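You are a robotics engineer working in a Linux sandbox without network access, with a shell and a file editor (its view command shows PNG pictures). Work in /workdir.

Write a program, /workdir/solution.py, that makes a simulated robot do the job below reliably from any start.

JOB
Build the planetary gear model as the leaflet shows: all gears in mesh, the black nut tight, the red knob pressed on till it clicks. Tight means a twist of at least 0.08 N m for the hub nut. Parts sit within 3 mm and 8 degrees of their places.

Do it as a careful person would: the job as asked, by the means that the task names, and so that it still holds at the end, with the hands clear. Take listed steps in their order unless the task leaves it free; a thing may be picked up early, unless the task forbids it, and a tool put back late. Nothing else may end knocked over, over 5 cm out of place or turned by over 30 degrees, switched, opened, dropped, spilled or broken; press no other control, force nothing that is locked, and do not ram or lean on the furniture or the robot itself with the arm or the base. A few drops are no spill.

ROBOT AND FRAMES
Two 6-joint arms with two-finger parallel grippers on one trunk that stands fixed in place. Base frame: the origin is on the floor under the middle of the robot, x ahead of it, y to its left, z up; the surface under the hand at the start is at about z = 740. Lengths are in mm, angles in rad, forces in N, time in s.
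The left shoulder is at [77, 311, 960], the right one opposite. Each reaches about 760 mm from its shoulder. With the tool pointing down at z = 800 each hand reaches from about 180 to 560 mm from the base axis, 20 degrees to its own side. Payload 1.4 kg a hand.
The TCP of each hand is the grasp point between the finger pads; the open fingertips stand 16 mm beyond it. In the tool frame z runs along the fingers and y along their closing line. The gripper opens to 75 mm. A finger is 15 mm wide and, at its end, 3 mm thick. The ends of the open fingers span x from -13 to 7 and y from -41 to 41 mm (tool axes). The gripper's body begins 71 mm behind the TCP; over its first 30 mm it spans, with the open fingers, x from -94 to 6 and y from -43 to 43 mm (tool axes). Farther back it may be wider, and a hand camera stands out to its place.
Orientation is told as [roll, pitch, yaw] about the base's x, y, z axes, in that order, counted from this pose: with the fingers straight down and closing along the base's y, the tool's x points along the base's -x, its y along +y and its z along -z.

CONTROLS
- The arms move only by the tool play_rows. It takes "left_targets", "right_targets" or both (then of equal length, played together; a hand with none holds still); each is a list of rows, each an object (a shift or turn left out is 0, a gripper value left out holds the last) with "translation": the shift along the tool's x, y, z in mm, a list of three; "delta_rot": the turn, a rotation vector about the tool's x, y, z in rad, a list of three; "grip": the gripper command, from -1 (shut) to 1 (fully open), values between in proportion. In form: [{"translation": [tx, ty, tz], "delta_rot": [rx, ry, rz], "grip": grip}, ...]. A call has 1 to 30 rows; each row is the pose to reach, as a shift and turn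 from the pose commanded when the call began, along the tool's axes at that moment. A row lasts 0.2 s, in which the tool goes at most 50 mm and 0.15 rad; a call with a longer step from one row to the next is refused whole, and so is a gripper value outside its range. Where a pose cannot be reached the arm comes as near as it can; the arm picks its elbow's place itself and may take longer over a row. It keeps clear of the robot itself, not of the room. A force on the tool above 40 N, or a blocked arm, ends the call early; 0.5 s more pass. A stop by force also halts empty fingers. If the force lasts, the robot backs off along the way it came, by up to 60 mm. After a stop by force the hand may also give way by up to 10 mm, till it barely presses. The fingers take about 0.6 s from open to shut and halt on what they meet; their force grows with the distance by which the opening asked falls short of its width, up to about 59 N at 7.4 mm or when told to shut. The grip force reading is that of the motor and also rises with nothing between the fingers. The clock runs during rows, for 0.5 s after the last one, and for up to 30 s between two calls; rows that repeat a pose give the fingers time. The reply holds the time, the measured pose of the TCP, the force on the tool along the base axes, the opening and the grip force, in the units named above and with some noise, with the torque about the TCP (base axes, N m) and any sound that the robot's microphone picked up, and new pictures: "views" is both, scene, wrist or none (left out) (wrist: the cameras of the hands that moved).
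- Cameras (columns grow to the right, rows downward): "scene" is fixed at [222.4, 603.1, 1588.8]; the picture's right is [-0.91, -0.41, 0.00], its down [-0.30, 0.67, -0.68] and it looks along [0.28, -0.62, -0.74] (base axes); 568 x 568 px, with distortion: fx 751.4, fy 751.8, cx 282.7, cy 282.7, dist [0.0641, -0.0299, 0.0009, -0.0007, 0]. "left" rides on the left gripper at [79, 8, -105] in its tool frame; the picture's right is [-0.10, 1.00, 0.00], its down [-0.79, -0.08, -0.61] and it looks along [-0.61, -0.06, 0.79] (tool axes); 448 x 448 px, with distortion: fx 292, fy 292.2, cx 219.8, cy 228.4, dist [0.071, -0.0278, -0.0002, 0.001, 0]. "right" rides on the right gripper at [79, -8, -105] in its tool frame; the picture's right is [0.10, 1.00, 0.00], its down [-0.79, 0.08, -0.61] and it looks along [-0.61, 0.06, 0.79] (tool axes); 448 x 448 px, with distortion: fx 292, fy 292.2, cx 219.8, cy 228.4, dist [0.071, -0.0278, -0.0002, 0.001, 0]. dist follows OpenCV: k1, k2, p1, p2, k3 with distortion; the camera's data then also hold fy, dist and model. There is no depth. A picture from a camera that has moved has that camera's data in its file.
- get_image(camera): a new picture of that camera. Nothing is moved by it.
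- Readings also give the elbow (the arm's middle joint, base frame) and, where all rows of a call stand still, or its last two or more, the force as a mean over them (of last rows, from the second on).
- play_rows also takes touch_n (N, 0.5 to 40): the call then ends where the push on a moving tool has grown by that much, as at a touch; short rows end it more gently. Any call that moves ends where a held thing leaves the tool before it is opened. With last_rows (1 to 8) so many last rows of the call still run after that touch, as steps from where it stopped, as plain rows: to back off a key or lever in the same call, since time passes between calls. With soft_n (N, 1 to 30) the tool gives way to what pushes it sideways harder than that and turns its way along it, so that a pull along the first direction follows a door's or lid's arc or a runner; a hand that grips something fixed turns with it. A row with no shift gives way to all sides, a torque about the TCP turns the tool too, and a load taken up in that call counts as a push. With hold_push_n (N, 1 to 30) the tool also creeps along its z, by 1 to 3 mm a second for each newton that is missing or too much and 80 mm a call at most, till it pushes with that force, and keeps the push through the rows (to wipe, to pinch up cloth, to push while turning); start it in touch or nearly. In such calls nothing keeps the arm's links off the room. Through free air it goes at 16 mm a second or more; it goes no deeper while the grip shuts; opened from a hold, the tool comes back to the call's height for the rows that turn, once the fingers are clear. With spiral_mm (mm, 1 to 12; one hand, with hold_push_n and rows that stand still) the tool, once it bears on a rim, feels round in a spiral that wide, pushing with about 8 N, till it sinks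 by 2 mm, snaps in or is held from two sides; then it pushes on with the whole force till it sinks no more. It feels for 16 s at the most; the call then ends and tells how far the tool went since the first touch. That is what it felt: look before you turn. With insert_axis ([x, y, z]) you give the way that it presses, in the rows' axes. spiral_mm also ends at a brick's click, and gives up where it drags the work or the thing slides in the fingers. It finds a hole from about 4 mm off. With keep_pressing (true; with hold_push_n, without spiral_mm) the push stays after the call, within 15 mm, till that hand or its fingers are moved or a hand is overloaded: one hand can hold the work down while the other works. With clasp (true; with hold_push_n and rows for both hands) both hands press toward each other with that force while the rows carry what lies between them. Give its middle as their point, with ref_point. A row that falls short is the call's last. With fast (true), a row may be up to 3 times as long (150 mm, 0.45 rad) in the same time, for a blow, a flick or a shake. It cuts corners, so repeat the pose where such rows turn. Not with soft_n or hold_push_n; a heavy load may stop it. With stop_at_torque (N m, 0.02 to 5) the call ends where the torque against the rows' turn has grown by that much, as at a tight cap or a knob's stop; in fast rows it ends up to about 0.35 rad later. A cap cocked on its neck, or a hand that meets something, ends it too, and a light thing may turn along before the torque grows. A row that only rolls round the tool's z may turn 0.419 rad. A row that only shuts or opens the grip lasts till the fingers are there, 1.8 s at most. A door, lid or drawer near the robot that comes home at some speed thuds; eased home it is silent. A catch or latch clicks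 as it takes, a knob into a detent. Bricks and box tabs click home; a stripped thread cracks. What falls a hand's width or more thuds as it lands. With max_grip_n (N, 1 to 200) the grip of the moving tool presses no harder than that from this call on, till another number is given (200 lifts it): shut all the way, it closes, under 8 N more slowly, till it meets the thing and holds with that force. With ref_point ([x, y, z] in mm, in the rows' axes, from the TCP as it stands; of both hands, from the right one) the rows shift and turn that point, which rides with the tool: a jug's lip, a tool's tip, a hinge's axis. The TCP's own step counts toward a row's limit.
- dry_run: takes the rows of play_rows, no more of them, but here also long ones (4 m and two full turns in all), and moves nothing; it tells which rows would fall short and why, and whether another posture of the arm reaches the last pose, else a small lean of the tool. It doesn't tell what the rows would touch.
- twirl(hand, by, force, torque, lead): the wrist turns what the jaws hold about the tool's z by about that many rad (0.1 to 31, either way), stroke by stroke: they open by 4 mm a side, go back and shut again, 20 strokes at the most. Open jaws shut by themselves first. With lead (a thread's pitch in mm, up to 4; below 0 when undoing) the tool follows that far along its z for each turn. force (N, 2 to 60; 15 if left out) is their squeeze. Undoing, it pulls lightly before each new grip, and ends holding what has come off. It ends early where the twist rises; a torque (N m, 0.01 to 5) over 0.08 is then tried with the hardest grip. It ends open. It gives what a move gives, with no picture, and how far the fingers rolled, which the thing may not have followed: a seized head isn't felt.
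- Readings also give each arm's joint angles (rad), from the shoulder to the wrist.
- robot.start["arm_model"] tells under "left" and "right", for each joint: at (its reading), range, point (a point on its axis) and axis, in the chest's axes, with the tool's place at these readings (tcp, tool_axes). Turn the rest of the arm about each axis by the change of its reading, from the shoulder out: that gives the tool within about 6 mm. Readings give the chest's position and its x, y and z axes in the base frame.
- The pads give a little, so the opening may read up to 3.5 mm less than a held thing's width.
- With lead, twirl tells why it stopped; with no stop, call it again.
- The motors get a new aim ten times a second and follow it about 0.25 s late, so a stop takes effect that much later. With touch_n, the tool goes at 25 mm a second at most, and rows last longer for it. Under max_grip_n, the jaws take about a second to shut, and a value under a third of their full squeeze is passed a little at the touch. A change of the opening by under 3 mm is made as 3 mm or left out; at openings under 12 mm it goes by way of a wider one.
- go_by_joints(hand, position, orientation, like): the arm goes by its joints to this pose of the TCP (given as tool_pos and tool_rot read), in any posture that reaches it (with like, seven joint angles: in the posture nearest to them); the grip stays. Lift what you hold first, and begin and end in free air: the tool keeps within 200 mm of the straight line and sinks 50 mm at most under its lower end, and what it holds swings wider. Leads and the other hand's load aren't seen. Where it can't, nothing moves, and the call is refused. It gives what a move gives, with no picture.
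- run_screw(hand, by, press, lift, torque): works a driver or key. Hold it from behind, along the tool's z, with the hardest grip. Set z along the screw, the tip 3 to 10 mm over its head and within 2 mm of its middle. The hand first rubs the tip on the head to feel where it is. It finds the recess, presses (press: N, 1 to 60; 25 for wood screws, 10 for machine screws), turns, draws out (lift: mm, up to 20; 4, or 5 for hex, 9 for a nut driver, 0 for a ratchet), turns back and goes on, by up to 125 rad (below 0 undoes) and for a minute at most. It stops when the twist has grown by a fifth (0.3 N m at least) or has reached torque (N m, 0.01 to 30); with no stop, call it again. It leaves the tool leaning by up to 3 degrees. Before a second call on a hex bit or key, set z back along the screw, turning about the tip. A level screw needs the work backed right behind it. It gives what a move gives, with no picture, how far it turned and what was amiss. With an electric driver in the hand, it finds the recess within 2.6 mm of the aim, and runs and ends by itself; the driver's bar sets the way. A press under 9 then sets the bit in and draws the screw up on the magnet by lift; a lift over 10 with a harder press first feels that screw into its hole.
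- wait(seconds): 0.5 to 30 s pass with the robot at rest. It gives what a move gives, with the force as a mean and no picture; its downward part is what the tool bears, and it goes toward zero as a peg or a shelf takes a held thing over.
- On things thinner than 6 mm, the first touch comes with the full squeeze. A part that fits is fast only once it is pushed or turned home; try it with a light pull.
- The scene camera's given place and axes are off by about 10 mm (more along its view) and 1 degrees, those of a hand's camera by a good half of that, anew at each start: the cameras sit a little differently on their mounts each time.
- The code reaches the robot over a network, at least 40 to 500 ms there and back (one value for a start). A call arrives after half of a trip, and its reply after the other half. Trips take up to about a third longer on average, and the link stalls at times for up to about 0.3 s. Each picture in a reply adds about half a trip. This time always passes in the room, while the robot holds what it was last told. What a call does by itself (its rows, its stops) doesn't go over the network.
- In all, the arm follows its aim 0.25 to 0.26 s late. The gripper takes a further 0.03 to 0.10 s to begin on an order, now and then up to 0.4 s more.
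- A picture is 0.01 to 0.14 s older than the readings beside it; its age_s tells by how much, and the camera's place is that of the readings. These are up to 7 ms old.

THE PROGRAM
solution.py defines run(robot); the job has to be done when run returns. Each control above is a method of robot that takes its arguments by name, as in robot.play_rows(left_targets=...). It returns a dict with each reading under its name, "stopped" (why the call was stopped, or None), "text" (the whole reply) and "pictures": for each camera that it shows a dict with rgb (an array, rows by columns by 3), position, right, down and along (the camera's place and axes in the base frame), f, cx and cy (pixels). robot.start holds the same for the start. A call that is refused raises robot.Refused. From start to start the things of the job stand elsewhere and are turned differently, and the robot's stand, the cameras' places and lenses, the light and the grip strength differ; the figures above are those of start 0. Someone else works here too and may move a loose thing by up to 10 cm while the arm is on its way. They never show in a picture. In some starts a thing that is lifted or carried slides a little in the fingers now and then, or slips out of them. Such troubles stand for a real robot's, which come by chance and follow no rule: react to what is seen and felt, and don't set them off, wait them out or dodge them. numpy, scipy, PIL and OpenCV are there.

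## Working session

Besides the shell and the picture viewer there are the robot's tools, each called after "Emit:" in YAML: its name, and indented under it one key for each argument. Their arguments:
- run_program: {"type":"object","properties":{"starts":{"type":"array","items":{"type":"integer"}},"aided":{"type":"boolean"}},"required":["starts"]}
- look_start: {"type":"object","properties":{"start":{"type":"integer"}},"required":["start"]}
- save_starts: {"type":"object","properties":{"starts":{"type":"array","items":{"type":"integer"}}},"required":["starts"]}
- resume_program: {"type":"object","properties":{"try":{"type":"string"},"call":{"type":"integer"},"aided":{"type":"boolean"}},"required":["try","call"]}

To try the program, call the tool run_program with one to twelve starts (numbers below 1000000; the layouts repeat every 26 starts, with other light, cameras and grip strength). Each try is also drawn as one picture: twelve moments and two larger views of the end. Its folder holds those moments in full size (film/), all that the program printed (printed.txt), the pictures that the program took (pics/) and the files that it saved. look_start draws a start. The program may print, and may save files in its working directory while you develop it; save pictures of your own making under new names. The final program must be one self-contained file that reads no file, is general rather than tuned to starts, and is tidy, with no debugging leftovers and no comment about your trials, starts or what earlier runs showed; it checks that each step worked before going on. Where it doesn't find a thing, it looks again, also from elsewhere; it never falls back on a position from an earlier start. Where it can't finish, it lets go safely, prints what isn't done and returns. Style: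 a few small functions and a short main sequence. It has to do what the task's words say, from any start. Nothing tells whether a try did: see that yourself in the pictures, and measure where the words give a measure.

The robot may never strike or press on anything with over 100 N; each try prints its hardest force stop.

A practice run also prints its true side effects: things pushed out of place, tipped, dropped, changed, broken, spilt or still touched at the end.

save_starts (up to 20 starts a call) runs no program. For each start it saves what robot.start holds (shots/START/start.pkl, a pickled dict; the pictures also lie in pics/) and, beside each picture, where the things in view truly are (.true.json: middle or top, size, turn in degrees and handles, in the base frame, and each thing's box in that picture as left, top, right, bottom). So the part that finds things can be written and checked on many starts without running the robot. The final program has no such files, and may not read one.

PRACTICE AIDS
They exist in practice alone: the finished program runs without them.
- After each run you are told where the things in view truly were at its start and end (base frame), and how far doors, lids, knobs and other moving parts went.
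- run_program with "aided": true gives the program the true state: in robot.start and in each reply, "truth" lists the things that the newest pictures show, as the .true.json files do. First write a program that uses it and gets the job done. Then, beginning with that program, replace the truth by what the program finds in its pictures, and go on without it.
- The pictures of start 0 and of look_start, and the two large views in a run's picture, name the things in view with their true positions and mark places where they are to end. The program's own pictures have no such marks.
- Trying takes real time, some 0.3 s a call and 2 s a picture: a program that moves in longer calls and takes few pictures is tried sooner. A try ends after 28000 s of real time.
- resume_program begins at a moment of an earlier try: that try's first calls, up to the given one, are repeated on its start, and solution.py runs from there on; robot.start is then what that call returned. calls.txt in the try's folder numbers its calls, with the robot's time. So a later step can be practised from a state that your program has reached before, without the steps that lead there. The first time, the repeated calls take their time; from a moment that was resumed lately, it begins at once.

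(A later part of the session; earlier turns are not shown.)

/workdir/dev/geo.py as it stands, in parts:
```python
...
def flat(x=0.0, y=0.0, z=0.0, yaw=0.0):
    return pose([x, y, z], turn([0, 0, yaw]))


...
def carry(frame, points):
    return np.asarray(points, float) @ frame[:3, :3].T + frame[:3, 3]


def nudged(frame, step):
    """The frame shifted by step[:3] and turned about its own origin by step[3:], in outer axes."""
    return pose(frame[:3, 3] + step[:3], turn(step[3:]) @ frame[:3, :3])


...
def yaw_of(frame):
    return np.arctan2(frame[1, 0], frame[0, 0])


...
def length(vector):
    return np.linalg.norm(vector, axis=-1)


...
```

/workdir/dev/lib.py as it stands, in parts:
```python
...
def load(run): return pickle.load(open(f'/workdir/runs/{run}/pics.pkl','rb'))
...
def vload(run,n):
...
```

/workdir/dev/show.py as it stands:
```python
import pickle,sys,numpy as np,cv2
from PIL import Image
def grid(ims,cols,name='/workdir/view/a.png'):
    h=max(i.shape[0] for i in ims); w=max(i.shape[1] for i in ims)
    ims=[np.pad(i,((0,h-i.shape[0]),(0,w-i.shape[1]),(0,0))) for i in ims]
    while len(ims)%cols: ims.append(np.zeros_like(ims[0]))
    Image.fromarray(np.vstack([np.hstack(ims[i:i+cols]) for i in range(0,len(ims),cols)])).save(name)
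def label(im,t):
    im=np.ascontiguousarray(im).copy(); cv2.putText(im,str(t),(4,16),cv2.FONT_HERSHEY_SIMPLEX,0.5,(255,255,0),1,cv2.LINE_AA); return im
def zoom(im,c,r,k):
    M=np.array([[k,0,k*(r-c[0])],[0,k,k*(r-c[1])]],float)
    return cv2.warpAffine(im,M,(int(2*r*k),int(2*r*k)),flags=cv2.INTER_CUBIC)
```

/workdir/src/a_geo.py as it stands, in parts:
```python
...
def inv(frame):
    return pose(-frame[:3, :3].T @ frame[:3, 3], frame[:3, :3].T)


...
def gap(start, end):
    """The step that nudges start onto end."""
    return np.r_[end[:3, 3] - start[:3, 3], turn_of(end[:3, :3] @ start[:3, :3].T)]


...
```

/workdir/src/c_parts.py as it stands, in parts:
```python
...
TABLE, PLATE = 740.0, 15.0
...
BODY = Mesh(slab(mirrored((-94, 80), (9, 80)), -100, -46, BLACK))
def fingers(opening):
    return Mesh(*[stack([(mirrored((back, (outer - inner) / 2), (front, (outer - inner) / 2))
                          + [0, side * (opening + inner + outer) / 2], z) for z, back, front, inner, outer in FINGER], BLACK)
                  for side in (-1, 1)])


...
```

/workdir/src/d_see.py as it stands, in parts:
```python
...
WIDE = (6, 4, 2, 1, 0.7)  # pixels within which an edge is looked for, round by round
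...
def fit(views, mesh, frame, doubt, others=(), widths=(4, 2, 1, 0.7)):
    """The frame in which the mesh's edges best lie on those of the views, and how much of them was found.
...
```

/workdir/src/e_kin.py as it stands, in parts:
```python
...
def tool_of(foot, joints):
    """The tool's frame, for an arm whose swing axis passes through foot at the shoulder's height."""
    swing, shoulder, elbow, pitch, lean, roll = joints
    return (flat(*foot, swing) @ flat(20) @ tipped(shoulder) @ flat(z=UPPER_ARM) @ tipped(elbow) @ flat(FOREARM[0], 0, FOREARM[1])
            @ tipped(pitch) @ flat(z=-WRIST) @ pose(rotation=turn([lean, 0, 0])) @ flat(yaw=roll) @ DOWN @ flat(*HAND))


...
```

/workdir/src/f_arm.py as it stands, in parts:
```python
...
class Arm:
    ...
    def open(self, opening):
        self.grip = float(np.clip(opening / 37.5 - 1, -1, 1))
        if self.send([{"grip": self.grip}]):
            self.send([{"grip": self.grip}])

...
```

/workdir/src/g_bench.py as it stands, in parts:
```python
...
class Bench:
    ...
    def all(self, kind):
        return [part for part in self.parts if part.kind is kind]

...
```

```bash
cd /workdir; cat dev/t3.py; echo ------; cat dev/t4.py; echo ------; cat dev/t5.py; echo -----; cat dev/lib.py; cat dev/ed.py; cat dev/t6.py; ls runs | tail -30; df -h . | tail -1
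```

```text
from lib import *
import re
num=lambda s: np.array([float(x) for x in s.split()])
out={}
for run in sorted(glob.glob('../runs/02[245]_start*')):
    f=run+'/log.txt'; name=run.split('/')[-1]
    if not os.path.exists(f): f=run+'/printed.txt'
    sights=[];obs=[];done=False; mounts={}; told={}
    for l in open(f):
        m=re.search(r'calibrated.*TRUE-me \[(.*?)\]',l)
        if m: done=True
        m=re.search(r'sight (\d+) \[(.*?)\] \[(.*?)\] (\S+)',l)
        if m and not done and float(m[4])>0.44:
            v=vload(name,int(m[1])); fr,s=fit([v],BASE.mesh,pose(num(m[2]),turn(np.radians(num(m[3])))),[15,15,15,.08,.08,.1],widths=(1,0.7))
            sights.append((v.d['side'],v.joints,inv(v.pose)@fr)); told[v.d['side']]=v.d['mount']
            tb=[t for t in v.d['truth'] if 'base' in t['name']]
            if tb: base=tb[0]
        m=re.search(r'noticed (\d+) (planet|sun|nut|bearing|ring) \[(.*?)\].*TRUE-me \[(.*?)\]',l)
        if m:
            d=pickle.load(open(run+'/v%03d.pkl'%int(m[1]),'rb')); mounts.setdefault(d['side'],d['mount'])
            obs.append((d['side'],m[2],d['joints'],carry(inv(d['pose']),num(m[3])),num(m[3])+num(m[4])))
    out[name]=dict(sights=sights,obs=obs,mounts=mounts,told=told,base=base)
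pickle.dump(out,open('cal3.pkl','wb')); print(len(out))
------
from lib import *
D=pickle.load(open('cal3.pkl','rb'))
FOOT={'left':np.array([60,300,960.]),'right':np.array([60,-300,960.])}
# truth-aided fit of offsets per arm with wide priors
for name,d in D.items():
    for side in d['mounts']:
        S=[s for s in d['sights'] if s[0]==side]; O=[o for o in d['obs'] if o[0]==side]
        if len(S)<4 or len(O)<4: continue
        c=np.array(d['base']['centre'],float); M=d['mounts'][side]
        y0=yaw_of(tool_of(FOOT[side],S[0][1])@M@S[0][2])
        def res(x):
            off=x[:6]*0.1; m=nudged(M,x[6:12]*[.5,.5,.5,.003,.003,.003]); foot=FOOT[side]+x[12:15]*[0.5,.5,1]
            pl=flat(c[0]+.4*x[15],c[1]+.4*x[16],TABLE,y0+.2*x[17])
            a=np.ravel([gap(pl,tool_of(foot,j+off)@m@s)*[1.5,1.5,1.5,300,300,300] for _,j,s in S])
            b=np.ravel([carry(tool_of(foot,j+off)@m,p)-t for _,_,j,p,t in O])
            return np.r_[x,a,b]
        r=least_squares(res,np.zeros(18),loss='soft_l1')
        print(name,side[0],len(S),len(O),np.round(r.x[:6]*100),r.x[12:15],'sight %.2f obs %.2f'%(np.sqrt(np.mean(r.fun[18:18+6*len(S)]**2)),np.percentile(np.abs(r.fun[18+6*len(S):]),80)))
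------
from lib import *
D=pickle.load(open('cal3.pkl','rb'))
FOOT={'left':np.array([60,300,960.]),'right':np.array([60,-300,960.])}
def fk(foot,j,t):
    swing, shoulder, elbow, pitch, lean, roll = j; t=t.reshape(7,3)
    return (pose(t[0])@flat(*foot, swing) @ flat(20) @pose(t[1])@ tipped(shoulder) @ flat(z=UPPER_ARM) @pose(t[2])@ tipped(elbow) @ flat(FOREARM[0], 0, FOREARM[1])@pose(t[3])
            @ tipped(pitch) @ flat(z=-WRIST) @pose(t[4])@ pose(rotation=turn([lean, 0, 0])) @pose(t[5])@ flat(yaw=roll) @pose(t[6])@ DOWN @ flat(*HAND))
out=[]
for name,d in D.items():
    for side in d['mounts']:
        S=[s for s in d['sights'] if s[0]==side]; O=[o for o in d['obs'] if o[0]==side]
        if len(S)<4 or len(O)<5: continue
        c=np.array(d['base']['centre'],float); M=d['mounts'][side]
        y0=yaw_of(tool_of(FOOT[side],S[0][1])@M@S[0][2])
        def res(x):
            off=x[:6]*[.02,.02,.02,.1,.1,.1]; m=nudged(M,x[6:12]*[1,1,1,.005,.005,.005]); foot=FOOT[side]; t=x[15:]*20
            pl=flat(c[0]+.4*x[12],c[1]+.4*x[13],TABLE,y0+.2*x[14])
            a=np.ravel([gap(pl,fk(foot,j+off,t)@m@s)*[1.5,1.5,1.5,300,300,300] for _,j,s in S])
            b=np.ravel([carry(fk(foot,j+off,t)@m,p)-tt for _,_,j,p,tt in O])*min(1,np.sqrt(12/len(O)))
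            return np.r_[x,a,b]
        r=least_squares(res,np.zeros(36),loss='soft_l1',f_scale=2,max_nfev=15)
        x=r.x; f=res(x); J=np.array([(res(x+1e-4*e)-f)/1e-4 for e in np.eye(36)]).T
        print(name,side[0],len(S),len(O),np.round(x[:6]*[20,20,20,100,100,100]),np.round(x[15:]*20).astype(int).reshape(7,3).tolist(),'sight %.2f obs %.2f'%(np.sqrt(np.mean(f[36:36+6*len(S)]**2)),np.percentile(np.abs(f[36+6*len(S):]),80)),flush=True)
        out.append((name,side,x,f,J))
pickle.dump(out,open('cal4.pkl','wb'))
-----
import os,sys,glob,pickle,time
os.environ['DEVLIB']='1'; os.environ['OMP_NUM_THREADS']='1'; os.environ['OPENBLAS_NUM_THREADS']='1'
exec(compile(''.join(open(f).read() for f in sorted(glob.glob('/workdir/src/[a-x]_*.py'))),'src','exec'))
from show import *
cv2.setNumThreads(1)
np.set_printoptions(precision=2,suppress=True,linewidth=200)
def load(run): return pickle.load(open(f'/workdir/runs/{run}/pics.pkl','rb'))
def overlay(view,items,others=(),size=400,r=None,bright=1.0):
    at=np.concatenate([Edges(view,m,f,others,spacing=1.2).at for m,f in items])
    if not len(at): at=np.array([[0,0],[447,447.]])
    c=(at.max(0)+at.min(0))/2; r=r or (at.max(0)-at.min(0)).max()/2+6; k=size/2/r
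    im=cv2.warpAffine((255*(view.rgb/255.)**bright).astype(np.uint8),np.array([[k,0,k*(r-c[0])],[0,k,k*(r-c[1])]]),(size,size),flags=cv2.INTER_CUBIC)
    for u,v in (at-c+r)*k: cv2.circle(im,(int(u*16),int(v*16)),11,(0,255,255),-1,cv2.LINE_AA,4)
    return im
PAL=np.uint8([(200,160,95),(128,128,128),(255,255,255),(0,0,0),(255,110,0),(255,255,0),(0,60,255),(0,200,0),(255,0,0),(0,255,255)])
from kin import rmat
def toolread(o,side): return pose(o[side+'_tool_pos'],rmat(o[side+'_tool_rot']))
def refine(fn,P,free,groups,its=(2,1.5,1,1,0.7,0.7),ps=1.0,smooth=None):
    """groups: dict(views,frame,sig); fn(P,view)->Mesh"""
    P=dict(P); P0=dict(P); n=len(free); N=n+6*len(groups); F0=[g['frame'] for g in groups]
    for width in its:
        data=[]; cache={}
        for i,g in enumerate(groups):
            for v in g['views']:
                key=round(getattr(v,'opening',0),1)
                if key not in cache: cache[key]=fn(P,v),[fn(dict(P,**{k:P[k]+1e-3}),v) for k in free]
                mesh,dm=cache[key]; f=g['frame']
                e=Edges(v,mesh,f,spacing=1.5)
                if not len(e.at): continue
                off,st=e.seen(np.ceil(3*width)); Jm=np.zeros((len(off),N)); Jm[:,n+6*i:n+6*i+6]=e.slopes(f)
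                for j,m in enumerate(dm):
                    x=m.ends[e.index]; Jm[:,j]=((v.project(carry(f,x[:,0]*(1-e.share)+x[:,1]*e.share))-e.at)*e.across).sum(1)/1e-3
                data.append((Jm,off,st))
        Jm,off,st=[np.concatenate(x) for x in zip(*data)]
        prior=np.diag(1/np.r_[np.full(n,ps),np.concatenate([g['sig'] for g in groups])]**2); step=np.zeros(N)
        back=np.r_[[P0[k]-P[k] for k in free],np.concatenate([gap(g['frame'],g.get('prior',f)) for g,f in zip(groups,F0)])]
        for _ in range(8):
            pull=st*np.exp(-0.5*((off-(Jm@step)[:,None])/width)**2); w=pull.sum(1)/(pull.sum(1)+.3); t=(pull*off).sum(1)/(pull.sum(1)+1e-9)
            step=np.linalg.solve(Jm.T*w@Jm/width**2+prior,Jm.T*w@t/width**2+prior@back)
        for j,k in enumerate(free): P[k]+=step[j]
        for i,g in enumerate(groups): g['frame']=nudged(g['frame'],step[n+6*i:n+6*i+6])
    print(' '.join('%s=%.2f'%(k,P[k]) for k in free),'w %.2f rms %.2f'%(w.mean(),np.sqrt((w*(t-Jm@step)**2).sum()/w.sum())))
    return P
def rays_of(v,px):
    K=np.array([[v.focal[0],0,v.centre[0]],[0,v.focal[1],v.centre[1]],[0,0,1]])
    return np.c_[cv2.undistortPoints(np.array(px,float).reshape(-1,1,2),K,np.array(v.dist,float)).reshape(-1,2),np.ones(len(px))]
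class FakeArm: pass
def vload(run,n):
    d=pickle.load(open(f'/workdir/runs/{run}/v%03d.pkl'%n,'rb'))
    v=View(dict(rgb=d['rgb'],f=d['focal'][0],fy=d['focal'][1],cx=d['centre'][0],cy=d['centre'][1],dist=d['dist'],position=d['pose'][:3,3],right=d['pose'][:3,0],down=d['pose'][:3,1],along=d['pose'][:3,2]))
    v.d=d; v.tool=d['tool']; v.opening=d['opening']; v.number=n; v.joints=d['joints']
    v.blockers=[(fingers(v.opening),v.tool),(BODY,v.tool)]
    K={k.name:k for k in globals().values() if isinstance(k,Kind)}
    v.parts=[Part(K[k],f) for k,f in d['parts'] if k in K]; v.load=d['load'] and Part(K[d['load'][0]],v.tool@d['load'][1])
    return v
def sub(path, old, new, count=1):
    path='/workdir/src/'+path; s=open(path).read()
    assert s.count(old)>=1, (path, old)
    open(path,'w').write(s.replace(old,new,count))
def between(path, a, b, new):
    path='/workdir/src/'+path; s=open(path).read()
    i=s.index(a); j=s.index(b,i) if b else len(s)
    open(path,'w').write(s[:i]+new+s[j:])
from lib import *
import collections
def tone_of(rgb):
    logs = np.log(cv2.GaussianBlur(rgb.astype(np.float32), (0, 0), 0.7) + 8)
    return np.stack([logs[..., 0] - logs[..., 1], logs[..., 2] - logs[..., 1], logs.mean(2)], 2)[::3, ::3].reshape(-1, 3)
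def old(some):
    wood=np.array([0.23, -0.4, 4.8])
    for spread in 0.2, 0.12, 0.08:
        alike = (length(some[:, :2] - wood[:2]) < spread) & (some[:, 2] > 4.2)
        if alike.sum() > 200: wood = np.median(some[alike], 0)
    return wood,alike.mean()
def new(some):
    wood=np.array([0.2, -0.4, 4.8])
    for spread in 0.3, 0.15, 0.08:
        alike = (length(some[:, :2] - wood[:2]) < spread) & (some[:, 2] > 4.2)
        if alike.sum() > 200: wood = np.median(some[alike], 0)
    return wood,alike.mean()
for run in sorted(glob.glob('../runs/02[25]_start*')):
    R=collections.defaultdict(list)
    for f in sorted(glob.glob(run+'/v*.pkl'))[::3]:
        d=pickle.load(open(f,'rb')); t=tone_of(d['rgb']); a,na=old(t); b,nb=new(t); R[d['side']].append(np.r_[b,nb])
        if length(a-b)>0.06: print('    diff',f[-24:],a,b,'%.2f %.2f'%(na,nb))
    for s,r in R.items(): print(run[-11:],s[0],np.min(r,0),np.max(r,0))
018_start3
019_start3
020_start3
021_start3
022_start10
022_start13
022_start17
022_start22
022_start5
022_start8
023_start22
024_start10
024_start11
024_start15
024_start17
024_start20
024_start23
024_start8
025_start26
025_start27
025_start28
025_start29
025_start30
025_start31
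025_start32
025_start33
025_start34
025_start35
025_start36
025_start37
/dev/vda        252G  5.8G   76G   8% /
```

```bash
cd /workdir/dev; cat > t7.py <<'EOF'
from lib import *
D=pickle.load(open('cal3.pkl','rb'))
for name,d in D.items():
    d['fm']={}
    for side,ns in ('right',range(0,6)),('left',range(6,12)):
        vs=[vload(name,n) for n in ns]
        assert all(v.d['side']==side for v in vs)
        M=vs[0].d['mount']
        for v in vs: v.pose=M; v.blockers=[(BODY, flat(z=21))]
        t=time.time()
        fr,s=fit(vs, fingers(vs[0].opening), np.eye(4), [6,6,6,.002,.002,.002], widths=(12,8)+WIDE)
        fm=inv(fr)@M; d['fm'][side]=fm
        ref=d['mounts'].get(side)
        print(name,side[0],fr[:3,3],'%.2f'%s,'TCP in cam diff to old', ref is not None and inv(fm)[:3,3]-inv(ref)[:3,3],'%.1fs'%(time.time()-t),flush=True)
pickle.dump(D,open('cal5.pkl','wb'))
EOF
python t7.py
```

```text
022_start10 r [-0.46 -0.01  2.97] 0.59 TCP in cam diff to old [-0.49  0.63  0.69] 0.4s
022_start10 l [ 4.67 -6.27 -2.49] 0.34 TCP in cam diff to old [ 0.73  1.95 -4.94] 0.5s
022_start13 r [ 4.98  1.91 -3.95] 0.40 TCP in cam diff to old [ 0.13 -0.3  -0.53] 0.5s
022_start13 l [-4.29 -4.08  2.03] 0.52 TCP in cam diff to old [-0.1   0.51  0.53] 0.3s
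022_start17 r [3.25 1.82 5.68] 0.39 TCP in cam diff to old [-0.27  1.92 -3.38] 0.6s
022_start17 l [14.94 -3.58 -6.37] 0.33 TCP in cam diff to old [ 0.34  1.92 -4.84] 0.6s
022_start22 r [ 5.    2.37 -5.29] 0.31 TCP in cam diff to old False 0.6s
022_start22 l [ 2.    2.13 -5.63] 0.35 TCP in cam diff to old [ 0.04  1.19 -1.47] 0.5s
022_start5 r [1.14 1.45 0.45] 0.62 TCP in cam diff to old [ 0.2   0.18 -0.66] 0.2s
022_start5 l [-4.36 -4.76  6.15] 0.62 TCP in cam diff to old [-0.21  0.97  0.5 ] 0.2s
022_start8 r [-6.41  4.34 11.1 ] 0.56 TCP in cam diff to old [0.56 0.28 0.14] 0.3s
022_start8 l [ 7.26 -0.9  -9.9 ] 0.33 TCP in cam diff to old [-0.94  1.72 -4.15] 0.4s
024_start10 r [-0.45 -0.03  2.91] 0.59 TCP in cam diff to old False 0.2s
024_start10 l [ 4.68 -6.3  -2.47] 0.34 TCP in cam diff to old [ 1.    2.27 -4.91] 0.4s
024_start11 r [ 8.04  2.27 -4.73] 0.30 TCP in cam diff to old False 0.4s
024_start11 l [-0.79  3.08 -2.09] 0.57 TCP in cam diff to old [0.13 0.52 0.16] 0.2s
024_start15 r [ 1.41  2.89 -4.29] 0.58 TCP in cam diff to old False 0.3s
024_start15 l [ 3.49 -3.04  1.52] 0.30 TCP in cam diff to old [ 0.77  2.68 -5.81] 0.4s
024_start17 r [3.16 1.91 5.89] 0.39 TCP in cam diff to old False 0.4s
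024_start17 l [14.93 -3.64 -6.2 ] 0.33 TCP in cam diff to old [ 0.05  1.86 -4.43] 0.4s
024_start20 r [-1.06 -1.56 -3.36] 0.60 TCP in cam diff to old [0.26 0.52 0.03] 0.2s
024_start20 l [ 6.18  4.   -6.4 ] 0.36 TCP in cam diff to old [ 0.83  2.08 -5.92] 0.4s
024_start23 r [-3.36  6.16 13.16] 0.55 TCP in cam diff to old False 0.2s
024_start23 l [ 5.73 -1.05 -1.83] 0.36 TCP in cam diff to old [ 0.33  2.13 -5.67] 0.4s
024_start8 r [-6.42  4.34 11.11] 0.55 TCP in cam diff to old [0.54 1.09 0.99] 0.2s
024_start8 l [ 7.19 -0.97 -9.73] 0.32 TCP in cam diff to old False 0.4s
025_start26 r [ 1.94  2.25 -2.55] 0.37 TCP in cam diff to old [-0.24 -0.42  0.63] 0.4s
025_start26 l [ 6.46  0.36 -0.39] 0.38 TCP in cam diff to old [-0.15  0.09 -0.41] 0.4s
025_start27 r [-2.61  1.39  0.11] 0.53 TCP in cam diff to old [ 0.25 -0.24 -0.46] 0.2s
025_start27 l [-1.69  2.26  3.49] 0.58 TCP in cam diff to old [-0.42 -2.78  0.51] 0.2s
025_start28 r [-9.87  4.47 17.77] 0.60 TCP in cam diff to old [ 0.35  1.06 -0.35] 0.2s
025_start28 l [-3.01 -0.35  4.45] 0.60 TCP in cam diff to old [0.18 0.93 0.17] 0.2s
025_start29 r [ 1.85  4.35 -8.1 ] 0.30 TCP in cam diff to old [ 0.21  0.84 -0.04] 0.4s
025_start29 l [-6.04 -8.95 10.15] 0.55 TCP in cam diff to old [-0.05  0.34 -0.45] 0.2s
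025_start30 r [-6.64 -2.42  2.12] 0.64 TCP in cam diff to old [-2.26  4.74 -4.04] 0.2s
025_start30 l [ 9.22 -3.45 -3.13] 0.39 TCP in cam diff to old [-1.15  3.25 -7.58] 0.5s
025_start31 r [ 5.54  0.31 -5.34] 0.33 TCP in cam diff to old [-0.14  2.04 -5.66] 0.4s
025_start31 l [-7.3   2.1   8.86] 0.60 TCP in cam diff to old [-0.4   0.17  0.08] 0.2s
025_start32 r [ 7.63 -0.03  2.96] 0.34 TCP in cam diff to old False 0.6s
025_start32 l [-2.86 -3.81  1.62] 0.57 TCP in cam diff to old [-0.07  0.61 -0.03] 0.4s
025_start33 r [-11.08  -2.88  13.66] 0.62 TCP in cam diff to old False 0.3s
025_start33 l [-5.64  2.81  1.95] 0.56 TCP in cam diff to old [-0.12  0.89 -0.51] 0.2s
025_start34 r [6.3  1.92 7.11] 0.38 TCP in cam diff to old [ 0.1  -0.37  1.15] 0.4s
025_start34 l [-6.44 -1.99 11.17] 0.55 TCP in cam diff to old [-0.65  0.52 -0.49] 0.2s
025_start35 r [ 0.51  1.01 -3.87] 0.61 TCP in cam diff to old [ 0.35  0.03 -0.47] 0.2s
025_start35 l [ 5.55 -3.67 -5.06] 0.37 TCP in cam diff to old [ 0.6   1.7  -4.94] 0.4s
025_start36 r [ 3.75  0.13 -3.37] 0.37 TCP in cam diff to old [ 0.23  1.61 -2.45] 0.4s
025_start36 l [-10.13   3.14  12.66] 0.53 TCP in cam diff to old [0.31 0.02 0.06] 0.2s
025_start37 r [ 5.88  1.42 -6.85] 0.32 TCP in cam diff to old [ 1.32  1.5  -5.87] 0.4s
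025_start37 l [-3.86  0.1   1.67] 0.57 TCP in cam diff to old [-0.11  0.82 -0.27] 0.2s
```

```bash
cd /workdir/dev; sed -i 's/flat(z=21)/flat(20)/' t7.py; python t7.py
```

```text
022_start10 r [-0.45 -0.01  2.91] 0.59 TCP in cam diff to old [-0.49  0.66  0.64] 0.2s
022_start10 l [ 3.02 -7.53  2.38] 0.55 TCP in cam diff to old [-0.37  0.36 -0.02] 0.2s
022_start13 r [ 4.92  1.97 -3.85] 0.60 TCP in cam diff to old [ 0.19 -0.31 -0.42] 0.2s
022_start13 l [-4.3  -4.08  2.08] 0.51 TCP in cam diff to old [-0.1   0.49  0.58] 0.2s
022_start17 r [2.35 2.42 8.77] 0.60 TCP in cam diff to old [ 0.23  0.79 -0.36] 0.3s
022_start17 l [13.58 -4.83 -1.56] 0.50 TCP in cam diff to old [-0.78  0.15 -0.12] 0.3s
022_start22 r [ 3.96  2.23 -1.27] 0.55 TCP in cam diff to old False 0.2s
022_start22 l [ 1.67  2.07 -4.43] 0.55 TCP in cam diff to old [ 0.01  0.72 -0.32] 0.2s
022_start5 r [1.12 1.46 0.45] 0.62 TCP in cam diff to old [ 0.2   0.19 -0.64] 0.2s
022_start5 l [-4.38 -4.77  6.18] 0.62 TCP in cam diff to old [-0.22  0.97  0.53] 0.2s
022_start8 r [-6.42  4.34 11.1 ] 0.54 TCP in cam diff to old [0.56 0.3  0.15] 0.2s
022_start8 l [ 6.1  -1.04 -5.75] 0.60 TCP in cam diff to old [-0.97  0.1  -0.15] 0.3s
024_start10 r [-0.46 -0.01  2.91] 0.59 TCP in cam diff to old False 0.2s
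024_start10 l [ 3.04 -7.54  2.34] 0.55 TCP in cam diff to old [-0.09  0.7  -0.04] 0.2s
024_start11 r [6.24 2.75 1.05] 0.59 TCP in cam diff to old False 0.3s
024_start11 l [-0.82  3.08 -2.  ] 0.56 TCP in cam diff to old [0.13 0.48 0.25] 0.2s
024_start15 r [ 1.39  2.9  -4.26] 0.58 TCP in cam diff to old False 0.2s
024_start15 l [ 1.52 -4.28  7.51] 0.55 TCP in cam diff to old [-0.27  0.66  0.2 ] 0.2s
024_start17 r [2.37 2.43 8.71] 0.61 TCP in cam diff to old False 0.2s
024_start17 l [13.58 -4.84 -1.53] 0.51 TCP in cam diff to old [-1.01  0.16  0.15] 0.3s
024_start20 r [-1.08 -1.55 -3.33] 0.60 TCP in cam diff to old [0.27 0.52 0.06] 0.2s
024_start20 l [ 4.28  3.15 -0.59] 0.61 TCP in cam diff to old [ 0.16  0.09 -0.12] 0.2s
024_start23 r [-3.35  6.17 13.17] 0.55 TCP in cam diff to old False 0.2s
024_start23 l [ 3.87 -1.85  3.94] 0.60 TCP in cam diff to old [-0.27  0.11  0.07] 0.3s
024_start8 r [-6.42  4.35 11.09] 0.55 TCP in cam diff to old [0.55 1.1  0.98] 0.2s
024_start8 l [ 6.1  -1.03 -5.78] 0.59 TCP in cam diff to old False 0.3s
025_start26 r [ 2.2   2.22 -3.58] 0.59 TCP in cam diff to old [-0.25  0.01 -0.34] 0.3s
025_start26 l [ 6.36  0.41 -0.07] 0.52 TCP in cam diff to old [-0.09 -0.03 -0.1 ] 0.3s
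025_start27 r [-2.64  1.39  0.18] 0.52 TCP in cam diff to old [ 0.24 -0.26 -0.38] 0.3s
025_start27 l [-1.72  2.27  3.55] 0.58 TCP in cam diff to old [-0.41 -2.8   0.57] 0.3s
025_start28 r [-9.87  4.49 17.75] 0.60 TCP in cam diff to old [ 0.37  1.07 -0.36] 0.3s
025_start28 l [-3.01 -0.34  4.41] 0.59 TCP in cam diff to old [0.19 0.94 0.14] 0.2s
025_start29 r [ 1.82  4.45 -8.  ] 0.53 TCP in cam diff to old [0.31 0.82 0.07] 0.2s
025_start29 l [-6.05 -8.94 10.14] 0.55 TCP in cam diff to old [-0.04  0.36 -0.45] 0.2s
025_start30 r [-6.65 -2.42  2.1 ] 0.64 TCP in cam diff to old [-2.26  4.76 -4.05] 0.2s
025_start30 l [ 6.97 -2.54  4.41] 0.62 TCP in cam diff to old [-0.03  0.34 -0.3 ] 0.3s
025_start31 r [3.83 0.76 0.04] 0.63 TCP in cam diff to old [ 0.13  0.12 -0.34] 0.4s
025_start31 l [-7.34  2.11  8.97] 0.61 TCP in cam diff to old [-0.39  0.13  0.19] 0.3s
025_start32 r [ 6.31 -0.58  7.26] 0.56 TCP in cam diff to old False 0.4s
025_start32 l [-2.86 -3.82  1.63] 0.57 TCP in cam diff to old [-0.07  0.61 -0.02] 0.4s
025_start33 r [-11.09  -2.88  13.7 ] 0.61 TCP in cam diff to old False 0.3s
025_start33 l [-5.64  2.81  2.01] 0.56 TCP in cam diff to old [-0.12  0.86 -0.46] 0.4s
025_start34 r [6.67 1.73 5.67] 0.57 TCP in cam diff to old [-0.05  0.21 -0.23] 0.4s
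025_start34 l [-6.45 -1.99 11.13] 0.55 TCP in cam diff to old [-0.66  0.55 -0.51] 0.4s
025_start35 r [ 0.49  1.02 -3.88] 0.61 TCP in cam diff to old [ 0.36  0.05 -0.46] 0.3s
025_start35 l [ 4.   -4.68 -0.48] 0.60 TCP in cam diff to old [-0.24  0.2  -0.32] 0.3s
025_start36 r [ 2.92 -0.06 -0.02] 0.61 TCP in cam diff to old [-0.05  0.2   0.7 ] 0.3s
025_start36 l [-10.15   3.14  12.65] 0.52 TCP in cam diff to old [0.31 0.05 0.07] 0.2s
025_start37 r [ 3.73  0.69 -1.1 ] 0.59 TCP in cam diff to old [ 0.39 -0.38 -0.06] 0.2s
025_start37 l [-3.87  0.1   1.6 ] 0.58 TCP in cam diff to old [-0.11  0.87 -0.32] 0.3s
```

```bash
cd /workdir/dev; cat > t8.py <<'EOF'
from lib import *
D=pickle.load(open('cal5.pkl','rb'))
FOOT={'left':np.array([60,300,960.]),'right':np.array([60,-300,960.])}
def cal(d,sig_off,sig_m,sig_foot,sig_tcp):
    S=d['sights']; sides=['right','left']; sig=np.r_[sig_off,sig_m,sig_foot]
    g=tool_of(FOOT[S[0][0]],S[0][1])@d['fm'][S[0][0]]@S[0][2]
    def un(x):
        o={}
        for s,p in zip(sides,x[:30].reshape(2,15)*sig): o[s]=(p[:6],nudged(np.eye(4),p[6:12])@d['fm'][s],FOOT[s]+p[12:])
        return o,flat(*g[:2,3]+30*x[30:32],TABLE,yaw_of(g)+.2*x[32])
    T0=[tool_of(FOOT[s],j) for s,j,_ in S]
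    def parts(x):
        o,pl=un(x); T=[tool_of(o[s][2],j+o[s][0]) for s,j,_ in S]
        return np.array([gap(pl,t@o[s][1]@m) for t,(s,j,m) in zip(T,S)])*[1.5,1.5,1.5,300,300,300],np.array([(t-t0)[:3,3] for t,t0 in zip(T,T0)])
    def res(x):
        a,b=parts(x); a=a/(1+(a/2)**2)**.25
        return np.r_[x,a.ravel(),b.ravel()/sig_tcp]
    r=least_squares(res,np.zeros(33),max_nfev=25); o,pl=un(r.x); a,b=parts(r.x)
    return o,pl,a,b
V={'A':([.015,.01,.01,.03,.03,.04],[.5,.5,.5,.01,.01,.01],[.01,.01,.01],1e5),
   'B':([.015,.01,.01,.03,.03,.04],[.5,.5,.5,.01,.01,.01],[15,15,3],16),
   'C':([.015,.01,.01,.04,.04,.04],[.3,.3,.5,.01,.01,.01],[15,15,10],16),
   'D':([.015,.01,.01,.04,.04,.04],[.3,.3,.5,.01,.01,.01],[3,3,3],16)}
tot={k:[] for k in V}
for name,d in D.items():
    if name.startswith('024') and name[9:] in('10','17','8'): continue
    if len(d['sights'])<6: continue
    for k,v in V.items():
        o,pl,a,b=cal(d,*v); line=''
        for s in 'right','left':
            O=[q for q in d['obs'] if q[0]==s]
            if len(O)<4: continue
            e=np.array([carry(tool_of(o[s][2],j+o[s][0])@o[s][1],p)-t for _,_,j,p,t in O]); m=np.median(e,0)
            sp=np.percentile(length(e-m),85); tcp=inv(o[s][1])[:3,3]-inv(d['fm'][s])[:3,3]
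            line+=' | %s n%d med %s spread %.1f tcp %.1f foot %s'%(s[0],sum(q[0]==s for q in d['sights']),m.round(),sp,length(tcp),(o[s][2]-FOOT[s]).round()); tot[k].append([length(m[:2]),abs(m[2]),sp,length(tcp),np.percentile(abs(a),70)/1.5])
        print(name,k,'mis %.2f disp %.0f'%(np.percentile(abs(a),70)/1.5,length(b).max()),line,flush=True)
for k in V: print(k,np.mean(tot[k],0),np.max(tot[k],0))
EOF
time python t8.py
```

```text
022_start10 A mis 1.06 disp 32  | l n7 med [  4. -33.  -2.] spread 11.7 tcp 0.3 foot [-0. -0.  0.]
022_start10 B mis 0.96 disp 14  | l n7 med [-7. 16. -2.] spread 4.4 tcp 0.2 foot [-18.   2.   1.]
022_start10 C mis 0.96 disp 14  | l n7 med [-7. 16. -2.] spread 4.4 tcp 0.1 foot [-19.   2.   1.]
022_start10 D mis 1.05 disp 23  | l n7 med [-0. -9. -2.] spread 3.8 tcp 0.2 foot [-8.  0.  1.]
022_start13 A mis 0.54 disp 5  | l n6 med [-4. -1.  2.] spread 4.0 tcp 0.6 foot [ 0. -0. -0.]
022_start13 B mis 0.48 disp 5  | l n6 med [-3. -0.  2.] spread 4.0 tcp 0.6 foot [ 1.  1. -0.]
022_start13 C mis 0.49 disp 5  | l n6 med [-3. -0.  2.] spread 4.0 tcp 0.4 foot [ 2.  1. -1.]
022_start13 D mis 0.50 disp 5  | l n6 med [-4. -1.  2.] spread 4.0 tcp 0.4 foot [ 0. -0. -0.]
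022_start17 A mis 0.62 disp 12  | r n7 med [5. 0. 1.] spread 2.4 tcp 0.6 foot [-0.  0.  0.] | l n7 med [ 2.  4. -6.] spread 2.6 tcp 0.4 foot [ 0. -0. -0.]
022_start17 B mis 0.56 disp 8  | r n7 med [ 3. -2. -0.] spread 5.7 tcp 0.5 foot [-8.  8.  2.] | l n7 med [-3.  2. -6.] spread 2.5 tcp 0.4 foot [-4.  0. -1.]
022_start17 C mis 0.55 disp 8  | r n7 med [ 3. -2. -0.] spread 6.0 tcp 0.4 foot [-8.  8.  3.] | l n7 med [-3.  2. -6.] spread 2.4 tcp 0.2 foot [-4. -0. -1.]
022_start17 D mis 0.57 disp 11  | r n7 med [ 6. -3. -0.] spread 3.5 tcp 0.5 foot [-2.  3.  3.] | l n7 med [ 1.  1. -6.] spread 2.5 tcp 0.2 foot [-0. -2. -1.]
022_start22 A mis 0.60 disp 11  | l n6 med [ 3.  4. -0.] spread 2.3 tcp 0.5 foot [ 0. -0.  0.]
022_start22 B mis 0.64 disp 7  | l n6 med [-1.  0. -0.] spread 2.4 tcp 0.3 foot [-3. -4.  2.]
022_start22 C mis 0.65 disp 7  | l n6 med [-1. -0. -1.] spread 2.4 tcp 0.2 foot [-3. -4.  2.]
022_start22 D mis 0.61 disp 10  | l n6 med [ 2.  2. -0.] spread 2.3 tcp 0.3 foot [ 0. -1.  2.]
022_start5 A mis 0.55 disp 23  | r n7 med [-13.   4.   2.] spread 3.1 tcp 0.5 foot [-0.  0. -0.] | l n6 med [-21.   4.  -3.] spread 2.0 tcp 0.4 foot [ 0. -0. -0.]
022_start5 B mis 0.53 disp 18  | r n7 med [-6. -4.  2.] spread 2.7 tcp 0.5 foot [ 6. -5. -0.] | l n6 med [-13.  -5.  -3.] spread 1.8 tcp 0.3 foot [ 8. -8. -4.]
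022_start5 C mis 0.51 disp 18  | r n7 med [-6. -4.  2.] spread 2.6 tcp 0.5 foot [ 5. -6. -1.] | l n6 med [-12.  -6.  -3.] spread 1.9 tcp 0.2 foot [ 9. -9. -7.]
022_start5 D mis 0.52 disp 21  | r n7 med [-11.   1.   2.] spread 2.6 tcp 0.5 foot [ 1. -0. -1.] | l n6 med [-18.   1.  -3.] spread 1.8 tcp 0.3 foot [ 2. -3. -4.]
022_start8 A mis 0.59 disp 20  | r n4 med [-4. 21.  2.] spread 2.3 tcp 0.4 foot [-0.  0.  0.] | l n6 med [-6. 11. -0.] spread 5.8 tcp 0.3 foot [ 0. -0. -0.]
022_start8 B mis 0.66 disp 8  | r n4 med [-5. -3.  2.] spread 2.2 tcp 0.4 foot [-11.  -1.   1.] | l n6 med [-6. -4.  0.] spread 4.1 tcp 0.3 foot [ 6. -7. -2.]
022_start8 C mis 0.70 disp 8  | r n4 med [-5. -3.  2.] spread 2.0 tcp 0.2 foot [-11.  -1.   3.] | l n6 med [-6. -4.  0.] spread 4.2 tcp 0.2 foot [ 7. -8. -4.]
022_start8 D mis 0.62 disp 13  | r n4 med [-3.  9.  2.] spread 2.3 tcp 0.2 foot [-5.  1.  1.] | l n6 med [-5.  3. -0.] spread 4.5 tcp 0.1 foot [ 4. -4. -1.]
024_start11 A mis 0.51 disp 20  | l n6 med [  4. -17.  -1.] spread 3.4 tcp 0.3 foot [-0.  0. -0.]
024_start11 B mis 0.50 disp 8  | l n6 med [ 0.  6. -1.] spread 3.5 tcp 0.4 foot [-9.  5. -0.]
024_start11 C mis 0.49 disp 8  | l n6 med [ 0.  6. -1.] spread 3.5 tcp 0.3 foot [-8.  5. -0.]
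024_start11 D mis 0.51 disp 13  | l n6 med [ 2. -4. -1.] spread 3.5 tcp 0.2 foot [-4.  3. -1.]
024_start15 A mis 0.74 disp 9  | l n7 med [-5. -0. -3.] spread 1.4 tcp 0.6 foot [ 0. -0.  0.]
024_start15 B mis 0.68 disp 6  | l n7 med [-7. -1. -4.] spread 2.0 tcp 0.4 foot [-1. -5.  1.]
024_start15 C mis 0.65 disp 6  | l n7 med [-8. -0. -4.] spread 2.3 tcp 0.3 foot [-1. -6.  2.]
024_start15 D mis 0.66 disp 9  | l n7 med [-6.  1. -4.] spread 2.1 tcp 0.3 foot [ 0. -4.  1.]
024_start20 A mis 0.63 disp 38  | l n6 med [  7. -31.   3.] spread 12.0 tcp 0.2 foot [-0.  0.  0.]
024_start20 B mis 0.69 disp 20  | l n6 med [-9.  8.  2.] spread 9.0 tcp 0.1 foot [-24.   9.   3.]
024_start20 C mis 0.67 disp 20  | l n6 med [-10.   9.   2.] spread 8.5 tcp 0.0 foot [-24.  10.   7.]
024_start20 D mis 0.69 disp 27  | l n6 med [  2. -14.   2.] spread 9.9 tcp 0.2 foot [-9.  5.  3.]
024_start23 A mis 0.53 disp 16  | l n6 med [ -7. -13.   1.] spread 5.3 tcp 0.2 foot [-0. -0. -0.]
024_start23 B mis 0.53 disp 7  | l n6 med [-4.  3.  1.] spread 2.2 tcp 0.1 foot [-5. -0. -1.]
024_start23 C mis 0.53 disp 7  | l n6 med [-4.  3.  1.] spread 2.1 tcp 0.1 foot [-5. -0. -1.]
024_start23 D mis 0.52 disp 10  | l n6 med [-6. -4.  1.] spread 3.2 tcp 0.1 foot [-3.  0. -1.]
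025_start26 A mis 0.37 disp 3  | r n4 med [-2. -2.  1.] spread 2.0 tcp 0.1 foot [-0. -0.  0.] | l n4 med [-2. -3.  0.] spread 1.6 tcp 0.1 foot [ 0.  0. -0.]
025_start26 B mis 0.37 disp 2  | r n4 med [-3. -2.  1.] spread 2.2 tcp 0.1 foot [-2.  2.  1.] | l n4 med [-1. -2.  0.] spread 1.7 tcp 0.1 foot [ 2.  3. -1.]
025_start26 C mis 0.37 disp 2  | r n4 med [-3. -2.  1.] spread 2.3 tcp 0.1 foot [-2.  2.  1.] | l n4 med [-1. -2. -0.] spread 1.7 tcp 0.1 foot [ 2.  3. -2.]
025_start26 D mis 0.38 disp 3  | r n4 med [-2. -2.  1.] spread 2.0 tcp 0.1 foot [-0.  0.  1.] | l n4 med [-2. -3.  0.] spread 1.6 tcp 0.1 foot [ 0.  0. -1.]
025_start27 A mis 0.51 disp 18  | r n5 med [-8. -4.  3.] spread 7.7 tcp 0.5 foot [ 0. -0. -0.]
025_start27 B mis 0.47 disp 10  | r n5 med [-3.  7.  3.] spread 8.1 tcp 0.5 foot [14.  0. -0.]
025_start27 C mis 0.48 disp 9  | r n5 med [-4.  7.  4.] spread 8.2 tcp 0.3 foot [14.  0. -1.]
025_start27 D mis 0.49 disp 13  | r n5 med [-8.  2.  3.] spread 6.2 tcp 0.2 foot [ 5.  0. -1.]
025_start28 A mis 3.08 disp 67  | r n7 med [-8. 70.  2.] spread 59.4 tcp 0.6 foot [-0.  0. -0.] | l n7 med [  1. -22.  -5.] spread 5.9 tcp 1.3 foot [ 0. -0.  0.]
025_start28 B mis 0.83 disp 52  | r n7 med [-6. 41.  1.] spread 10.8 tcp 0.6 foot [-8. 56.  1.] | l n7 med [  1. -37.  -4.] spread 2.4 tcp 0.4 foot [-10. -46.  -1.]
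025_start28 C mis 0.81 disp 52  | r n7 med [-6. 41.  1.] spread 11.1 tcp 0.4 foot [-8. 56.  1.] | l n7 med [  1. -37.  -4.] spread 2.4 tcp 0.2 foot [-10. -47.  -1.]
025_start28 D mis 2.07 disp 48  | r n7 med [-2. 48.  2.] spread 20.3 tcp 0.2 foot [-3. 28. -2.] | l n7 med [  7. -37.  -4.] spread 3.4 tcp 0.5 foot [  3. -29.  -0.]
025_start29 A mis 0.47 disp 13  | r n6 med [ -3. -12.   1.] spread 4.7 tcp 0.6 foot [0. 0. 0.] | l n7 med [  4. -11.   0.] spread 3.2 tcp 0.5 foot [-0. -0.  0.]
025_start29 B mis 0.53 disp 7  | r n6 med [-3.  0.  1.] spread 3.2 tcp 0.5 foot [3. 8. 1.] | l n7 med [-2.  1. -0.] spread 2.1 tcp 0.4 foot [-6.  4.  1.]
025_start29 C mis 0.53 disp 7  | r n6 med [-3.  0.  1.] spread 3.4 tcp 0.3 foot [2. 8. 2.] | l n7 med [-2.  1. -0.] spread 2.2 tcp 0.4 foot [-6.  4.  1.]
025_start29 D mis 0.51 disp 10  | r n6 med [-3. -7.  1.] spread 4.1 tcp 0.3 foot [2. 3. 1.] | l n7 med [ 1. -6. -0.] spread 2.2 tcp 0.4 foot [-2.  0.  1.]
025_start30 A mis 0.33 disp 10  | r n4 med [ 1. -4.  1.] spread 3.5 tcp 0.2 foot [-0. -0. -0.] | l n5 med [ 4. -3.  0.] spread 2.6 tcp 0.4 foot [ 0.  0. -0.]
025_start30 B mis 0.31 disp 5  | r n4 med [-1. -4. -0.] spread 2.7 tcp 0.2 foot [-4. -3. -0.] | l n5 med [ 0. -0.  0.] spread 1.9 tcp 0.4 foot [-3.  6. -0.]
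025_start30 C mis 0.33 disp 5  | r n4 med [-1. -4. -0.] spread 2.9 tcp 0.1 foot [-4. -3.  0.] | l n5 med [ 0. -0.  0.] spread 1.8 tcp 0.3 foot [-3.  5. -1.]
025_start30 D mis 0.33 disp 8  | r n4 med [ 1. -4.  0.] spread 3.1 tcp 0.1 foot [-1. -1.  0.] | l n5 med [ 3. -2.  0.] spread 2.2 tcp 0.3 foot [-1.  2. -0.]
025_start31 A mis 0.62 disp 24  | r n7 med [-12.   2.   2.] spread 3.5 tcp 0.3 foot [-0.  0. -0.] | l n5 med [-19.   5.  -4.] spread 3.2 tcp 0.3 foot [ 0. -0. -0.]
025_start31 B mis 0.60 disp 20  | r n7 med [-5. -5.  2.] spread 3.0 tcp 0.4 foot [ 5. -4. -1.] | l n5 med [-13.  -2.  -4.] spread 3.2 tcp 0.2 foot [ 7. -7. -0.]
025_start31 C mis 0.60 disp 20  | r n7 med [-5. -5.  2.] spread 3.0 tcp 0.4 foot [ 5. -4. -2.] | l n5 med [-12.  -2.  -4.] spread 3.0 tcp 0.1 foot [ 7. -7. -1.]
025_start31 D mis 0.61 disp 22  | r n7 med [-9. -0.  2.] spread 2.9 tcp 0.4 foot [ 1.  0. -1.] | l n5 med [-17.   3.  -4.] spread 3.2 tcp 0.1 foot [ 2. -2. -0.]
025_start32 A mis 0.75 disp 12  | l n5 med [-5.  2. -7.] spread 212.3 tcp 0.3 foot [ 0.  0. -0.]
025_start32 B mis 0.82 disp 14  | l n5 med [ 6. -3. -7.] spread 213.1 tcp 0.2 foot [15.  5. -3.]
025_start32 C mis 0.74 disp 14  | l n5 med [ 6. -3. -7.] spread 213.1 tcp 0.1 foot [16.  5. -6.]
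025_start32 D mis 0.74 disp 12  | l n5 med [-4. -0. -7.] spread 212.5 tcp 0.1 foot [ 3.  1. -2.]
025_start33 A mis 2.15 disp 96  | l n6 med [ 14. -10.  -3.] spread 27.7 tcp 0.4 foot [0. 0. 0.]
025_start33 B mis 1.61 disp 81  | l n6 med [ 32. -38.  -3.] spread 27.8 tcp 0.3 foot [23. 28.  2.]
025_start33 C mis 1.99 disp 78  | l n6 med [ 29. -39.  -2.] spread 27.7 tcp 0.1 foot [20. 29.  4.]
025_start33 D mis 2.49 disp 66  | l n6 med [ 20. -32.  -3.] spread 27.6 tcp 0.2 foot [8. 6. 2.]
025_start34 A mis 0.69 disp 23  | r n6 med [ 8. 17.  2.] spread 10.8 tcp 0.5 foot [-0.  0.  0.] | l n5 med [-5. 12.  0.] spread 5.1 tcp 0.4 foot [ 0. -0.  0.]
025_start34 B mis 0.62 disp 9  | r n6 med [-3. -3.  2.] spread 2.2 tcp 0.3 foot [-12.   1.   1.] | l n5 med [-5. -4.  1.] spread 2.9 tcp 0.3 foot [ 5. -9. -0.]
025_start34 C mis 0.61 disp 9  | r n6 med [-3. -4.  2.] spread 2.2 tcp 0.2 foot [-12.   2.   1.] | l n5 med [-5. -4.  1.] spread 3.0 tcp 0.1 foot [  5. -10.  -1.]
025_start34 D mis 0.66 disp 15  | r n6 med [2. 5. 2.] spread 3.9 tcp 0.2 foot [-5.  1.  1.] | l n5 med [-4.  4.  1.] spread 4.0 tcp 0.1 foot [ 4. -5.  1.]
025_start35 A mis 0.63 disp 13  | r n6 med [-10.   1.  -1.] spread 1.2 tcp 0.3 foot [-0.  0.  0.] | l n5 med [-11.   1.  -0.] spread 3.4 tcp 0.1 foot [ 0. -0. -0.]
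025_start35 B mis 0.61 disp 11  | r n6 med [-6.  0. -0.] spread 1.7 tcp 0.1 foot [4. 2. 1.] | l n5 med [-6. -1. -0.] spread 3.5 tcp 0.1 foot [ 5. -2. -1.]
025_start35 C mis 0.60 disp 11  | r n6 med [-6.  0. -0.] spread 1.7 tcp 0.1 foot [3. 2. 2.] | l n5 med [-5. -1. -0.] spread 3.5 tcp 0.0 foot [ 5. -2. -2.]
025_start35 D mis 0.63 disp 12  | r n6 med [-9.  1. -0.] spread 1.5 tcp 0.1 foot [1. 1. 1.] | l n5 med [-9. -0. -0.] spread 3.6 tcp 0.1 foot [ 1. -1. -1.]
025_start36 A mis 0.66 disp 33  | l n5 med [  5. -20.  -2.] spread 9.2 tcp 0.2 foot [-0. -0.  0.]
025_start36 B mis 0.56 disp 11  | l n5 med [-7. 15. -2.] spread 3.1 tcp 0.3 foot [-20.   4.  -0.]
025_start36 C mis 0.58 disp 11  | l n5 med [-7. 15. -2.] spread 3.1 tcp 0.1 foot [-20.   4.   0.]
025_start36 D mis 0.60 disp 23  | l n5 med [ 1. -4. -2.] spread 3.8 tcp 0.1 foot [-8.  1. -0.]
025_start37 A mis 0.52 disp 21  | r n7 med [ -8. -12.   1.] spread 5.5 tcp 0.2 foot [ 0. -0. -0.] | l n4 med [  2. -11.   0.] spread 5.1 tcp 0.2 foot [-0.  0. -0.]
025_start37 B mis 0.51 disp 10  | r n7 med [-1.  3.  1.] spread 1.3 tcp 0.2 foot [ 8.  2. -3.] | l n4 med [-0.  2. -0.] spread 2.6 tcp 0.2 foot [-9.  7. -0.]
025_start37 C mis 0.52 disp 10  | r n7 med [-1.  3.  0.] spread 1.5 tcp 0.1 foot [ 8.  2. -5.] | l n4 med [-0.  2. -0.] spread 2.6 tcp 0.1 foot [-9.  7.  0.]
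025_start37 D mis 0.51 disp 15  | r n7 med [-4. -4.  0.] spread 3.0 tcp 0.1 foot [ 4.  0. -3.] | l n4 med [ 1. -5.  0.] spread 3.7 tcp 0.2 foot [-4.  3. -1.]
A [14.64  1.89 13.21  0.39  0.78] [ 70.21   6.69 212.27   1.3    3.08]
B [ 9.55  1.74 10.48  0.32  0.61] [ 49.23   6.67 213.08   0.59   1.61]
C [ 9.57  1.73 10.5   0.2   0.62] [ 48.46   6.65 213.07   0.5    1.99]
D [10.16  1.84 10.94  0.22  0.72] [ 48.18   6.77 212.51   0.5    2.49]
real	1m51.551s
user	1m51.438s
sys	0m0.084s
```

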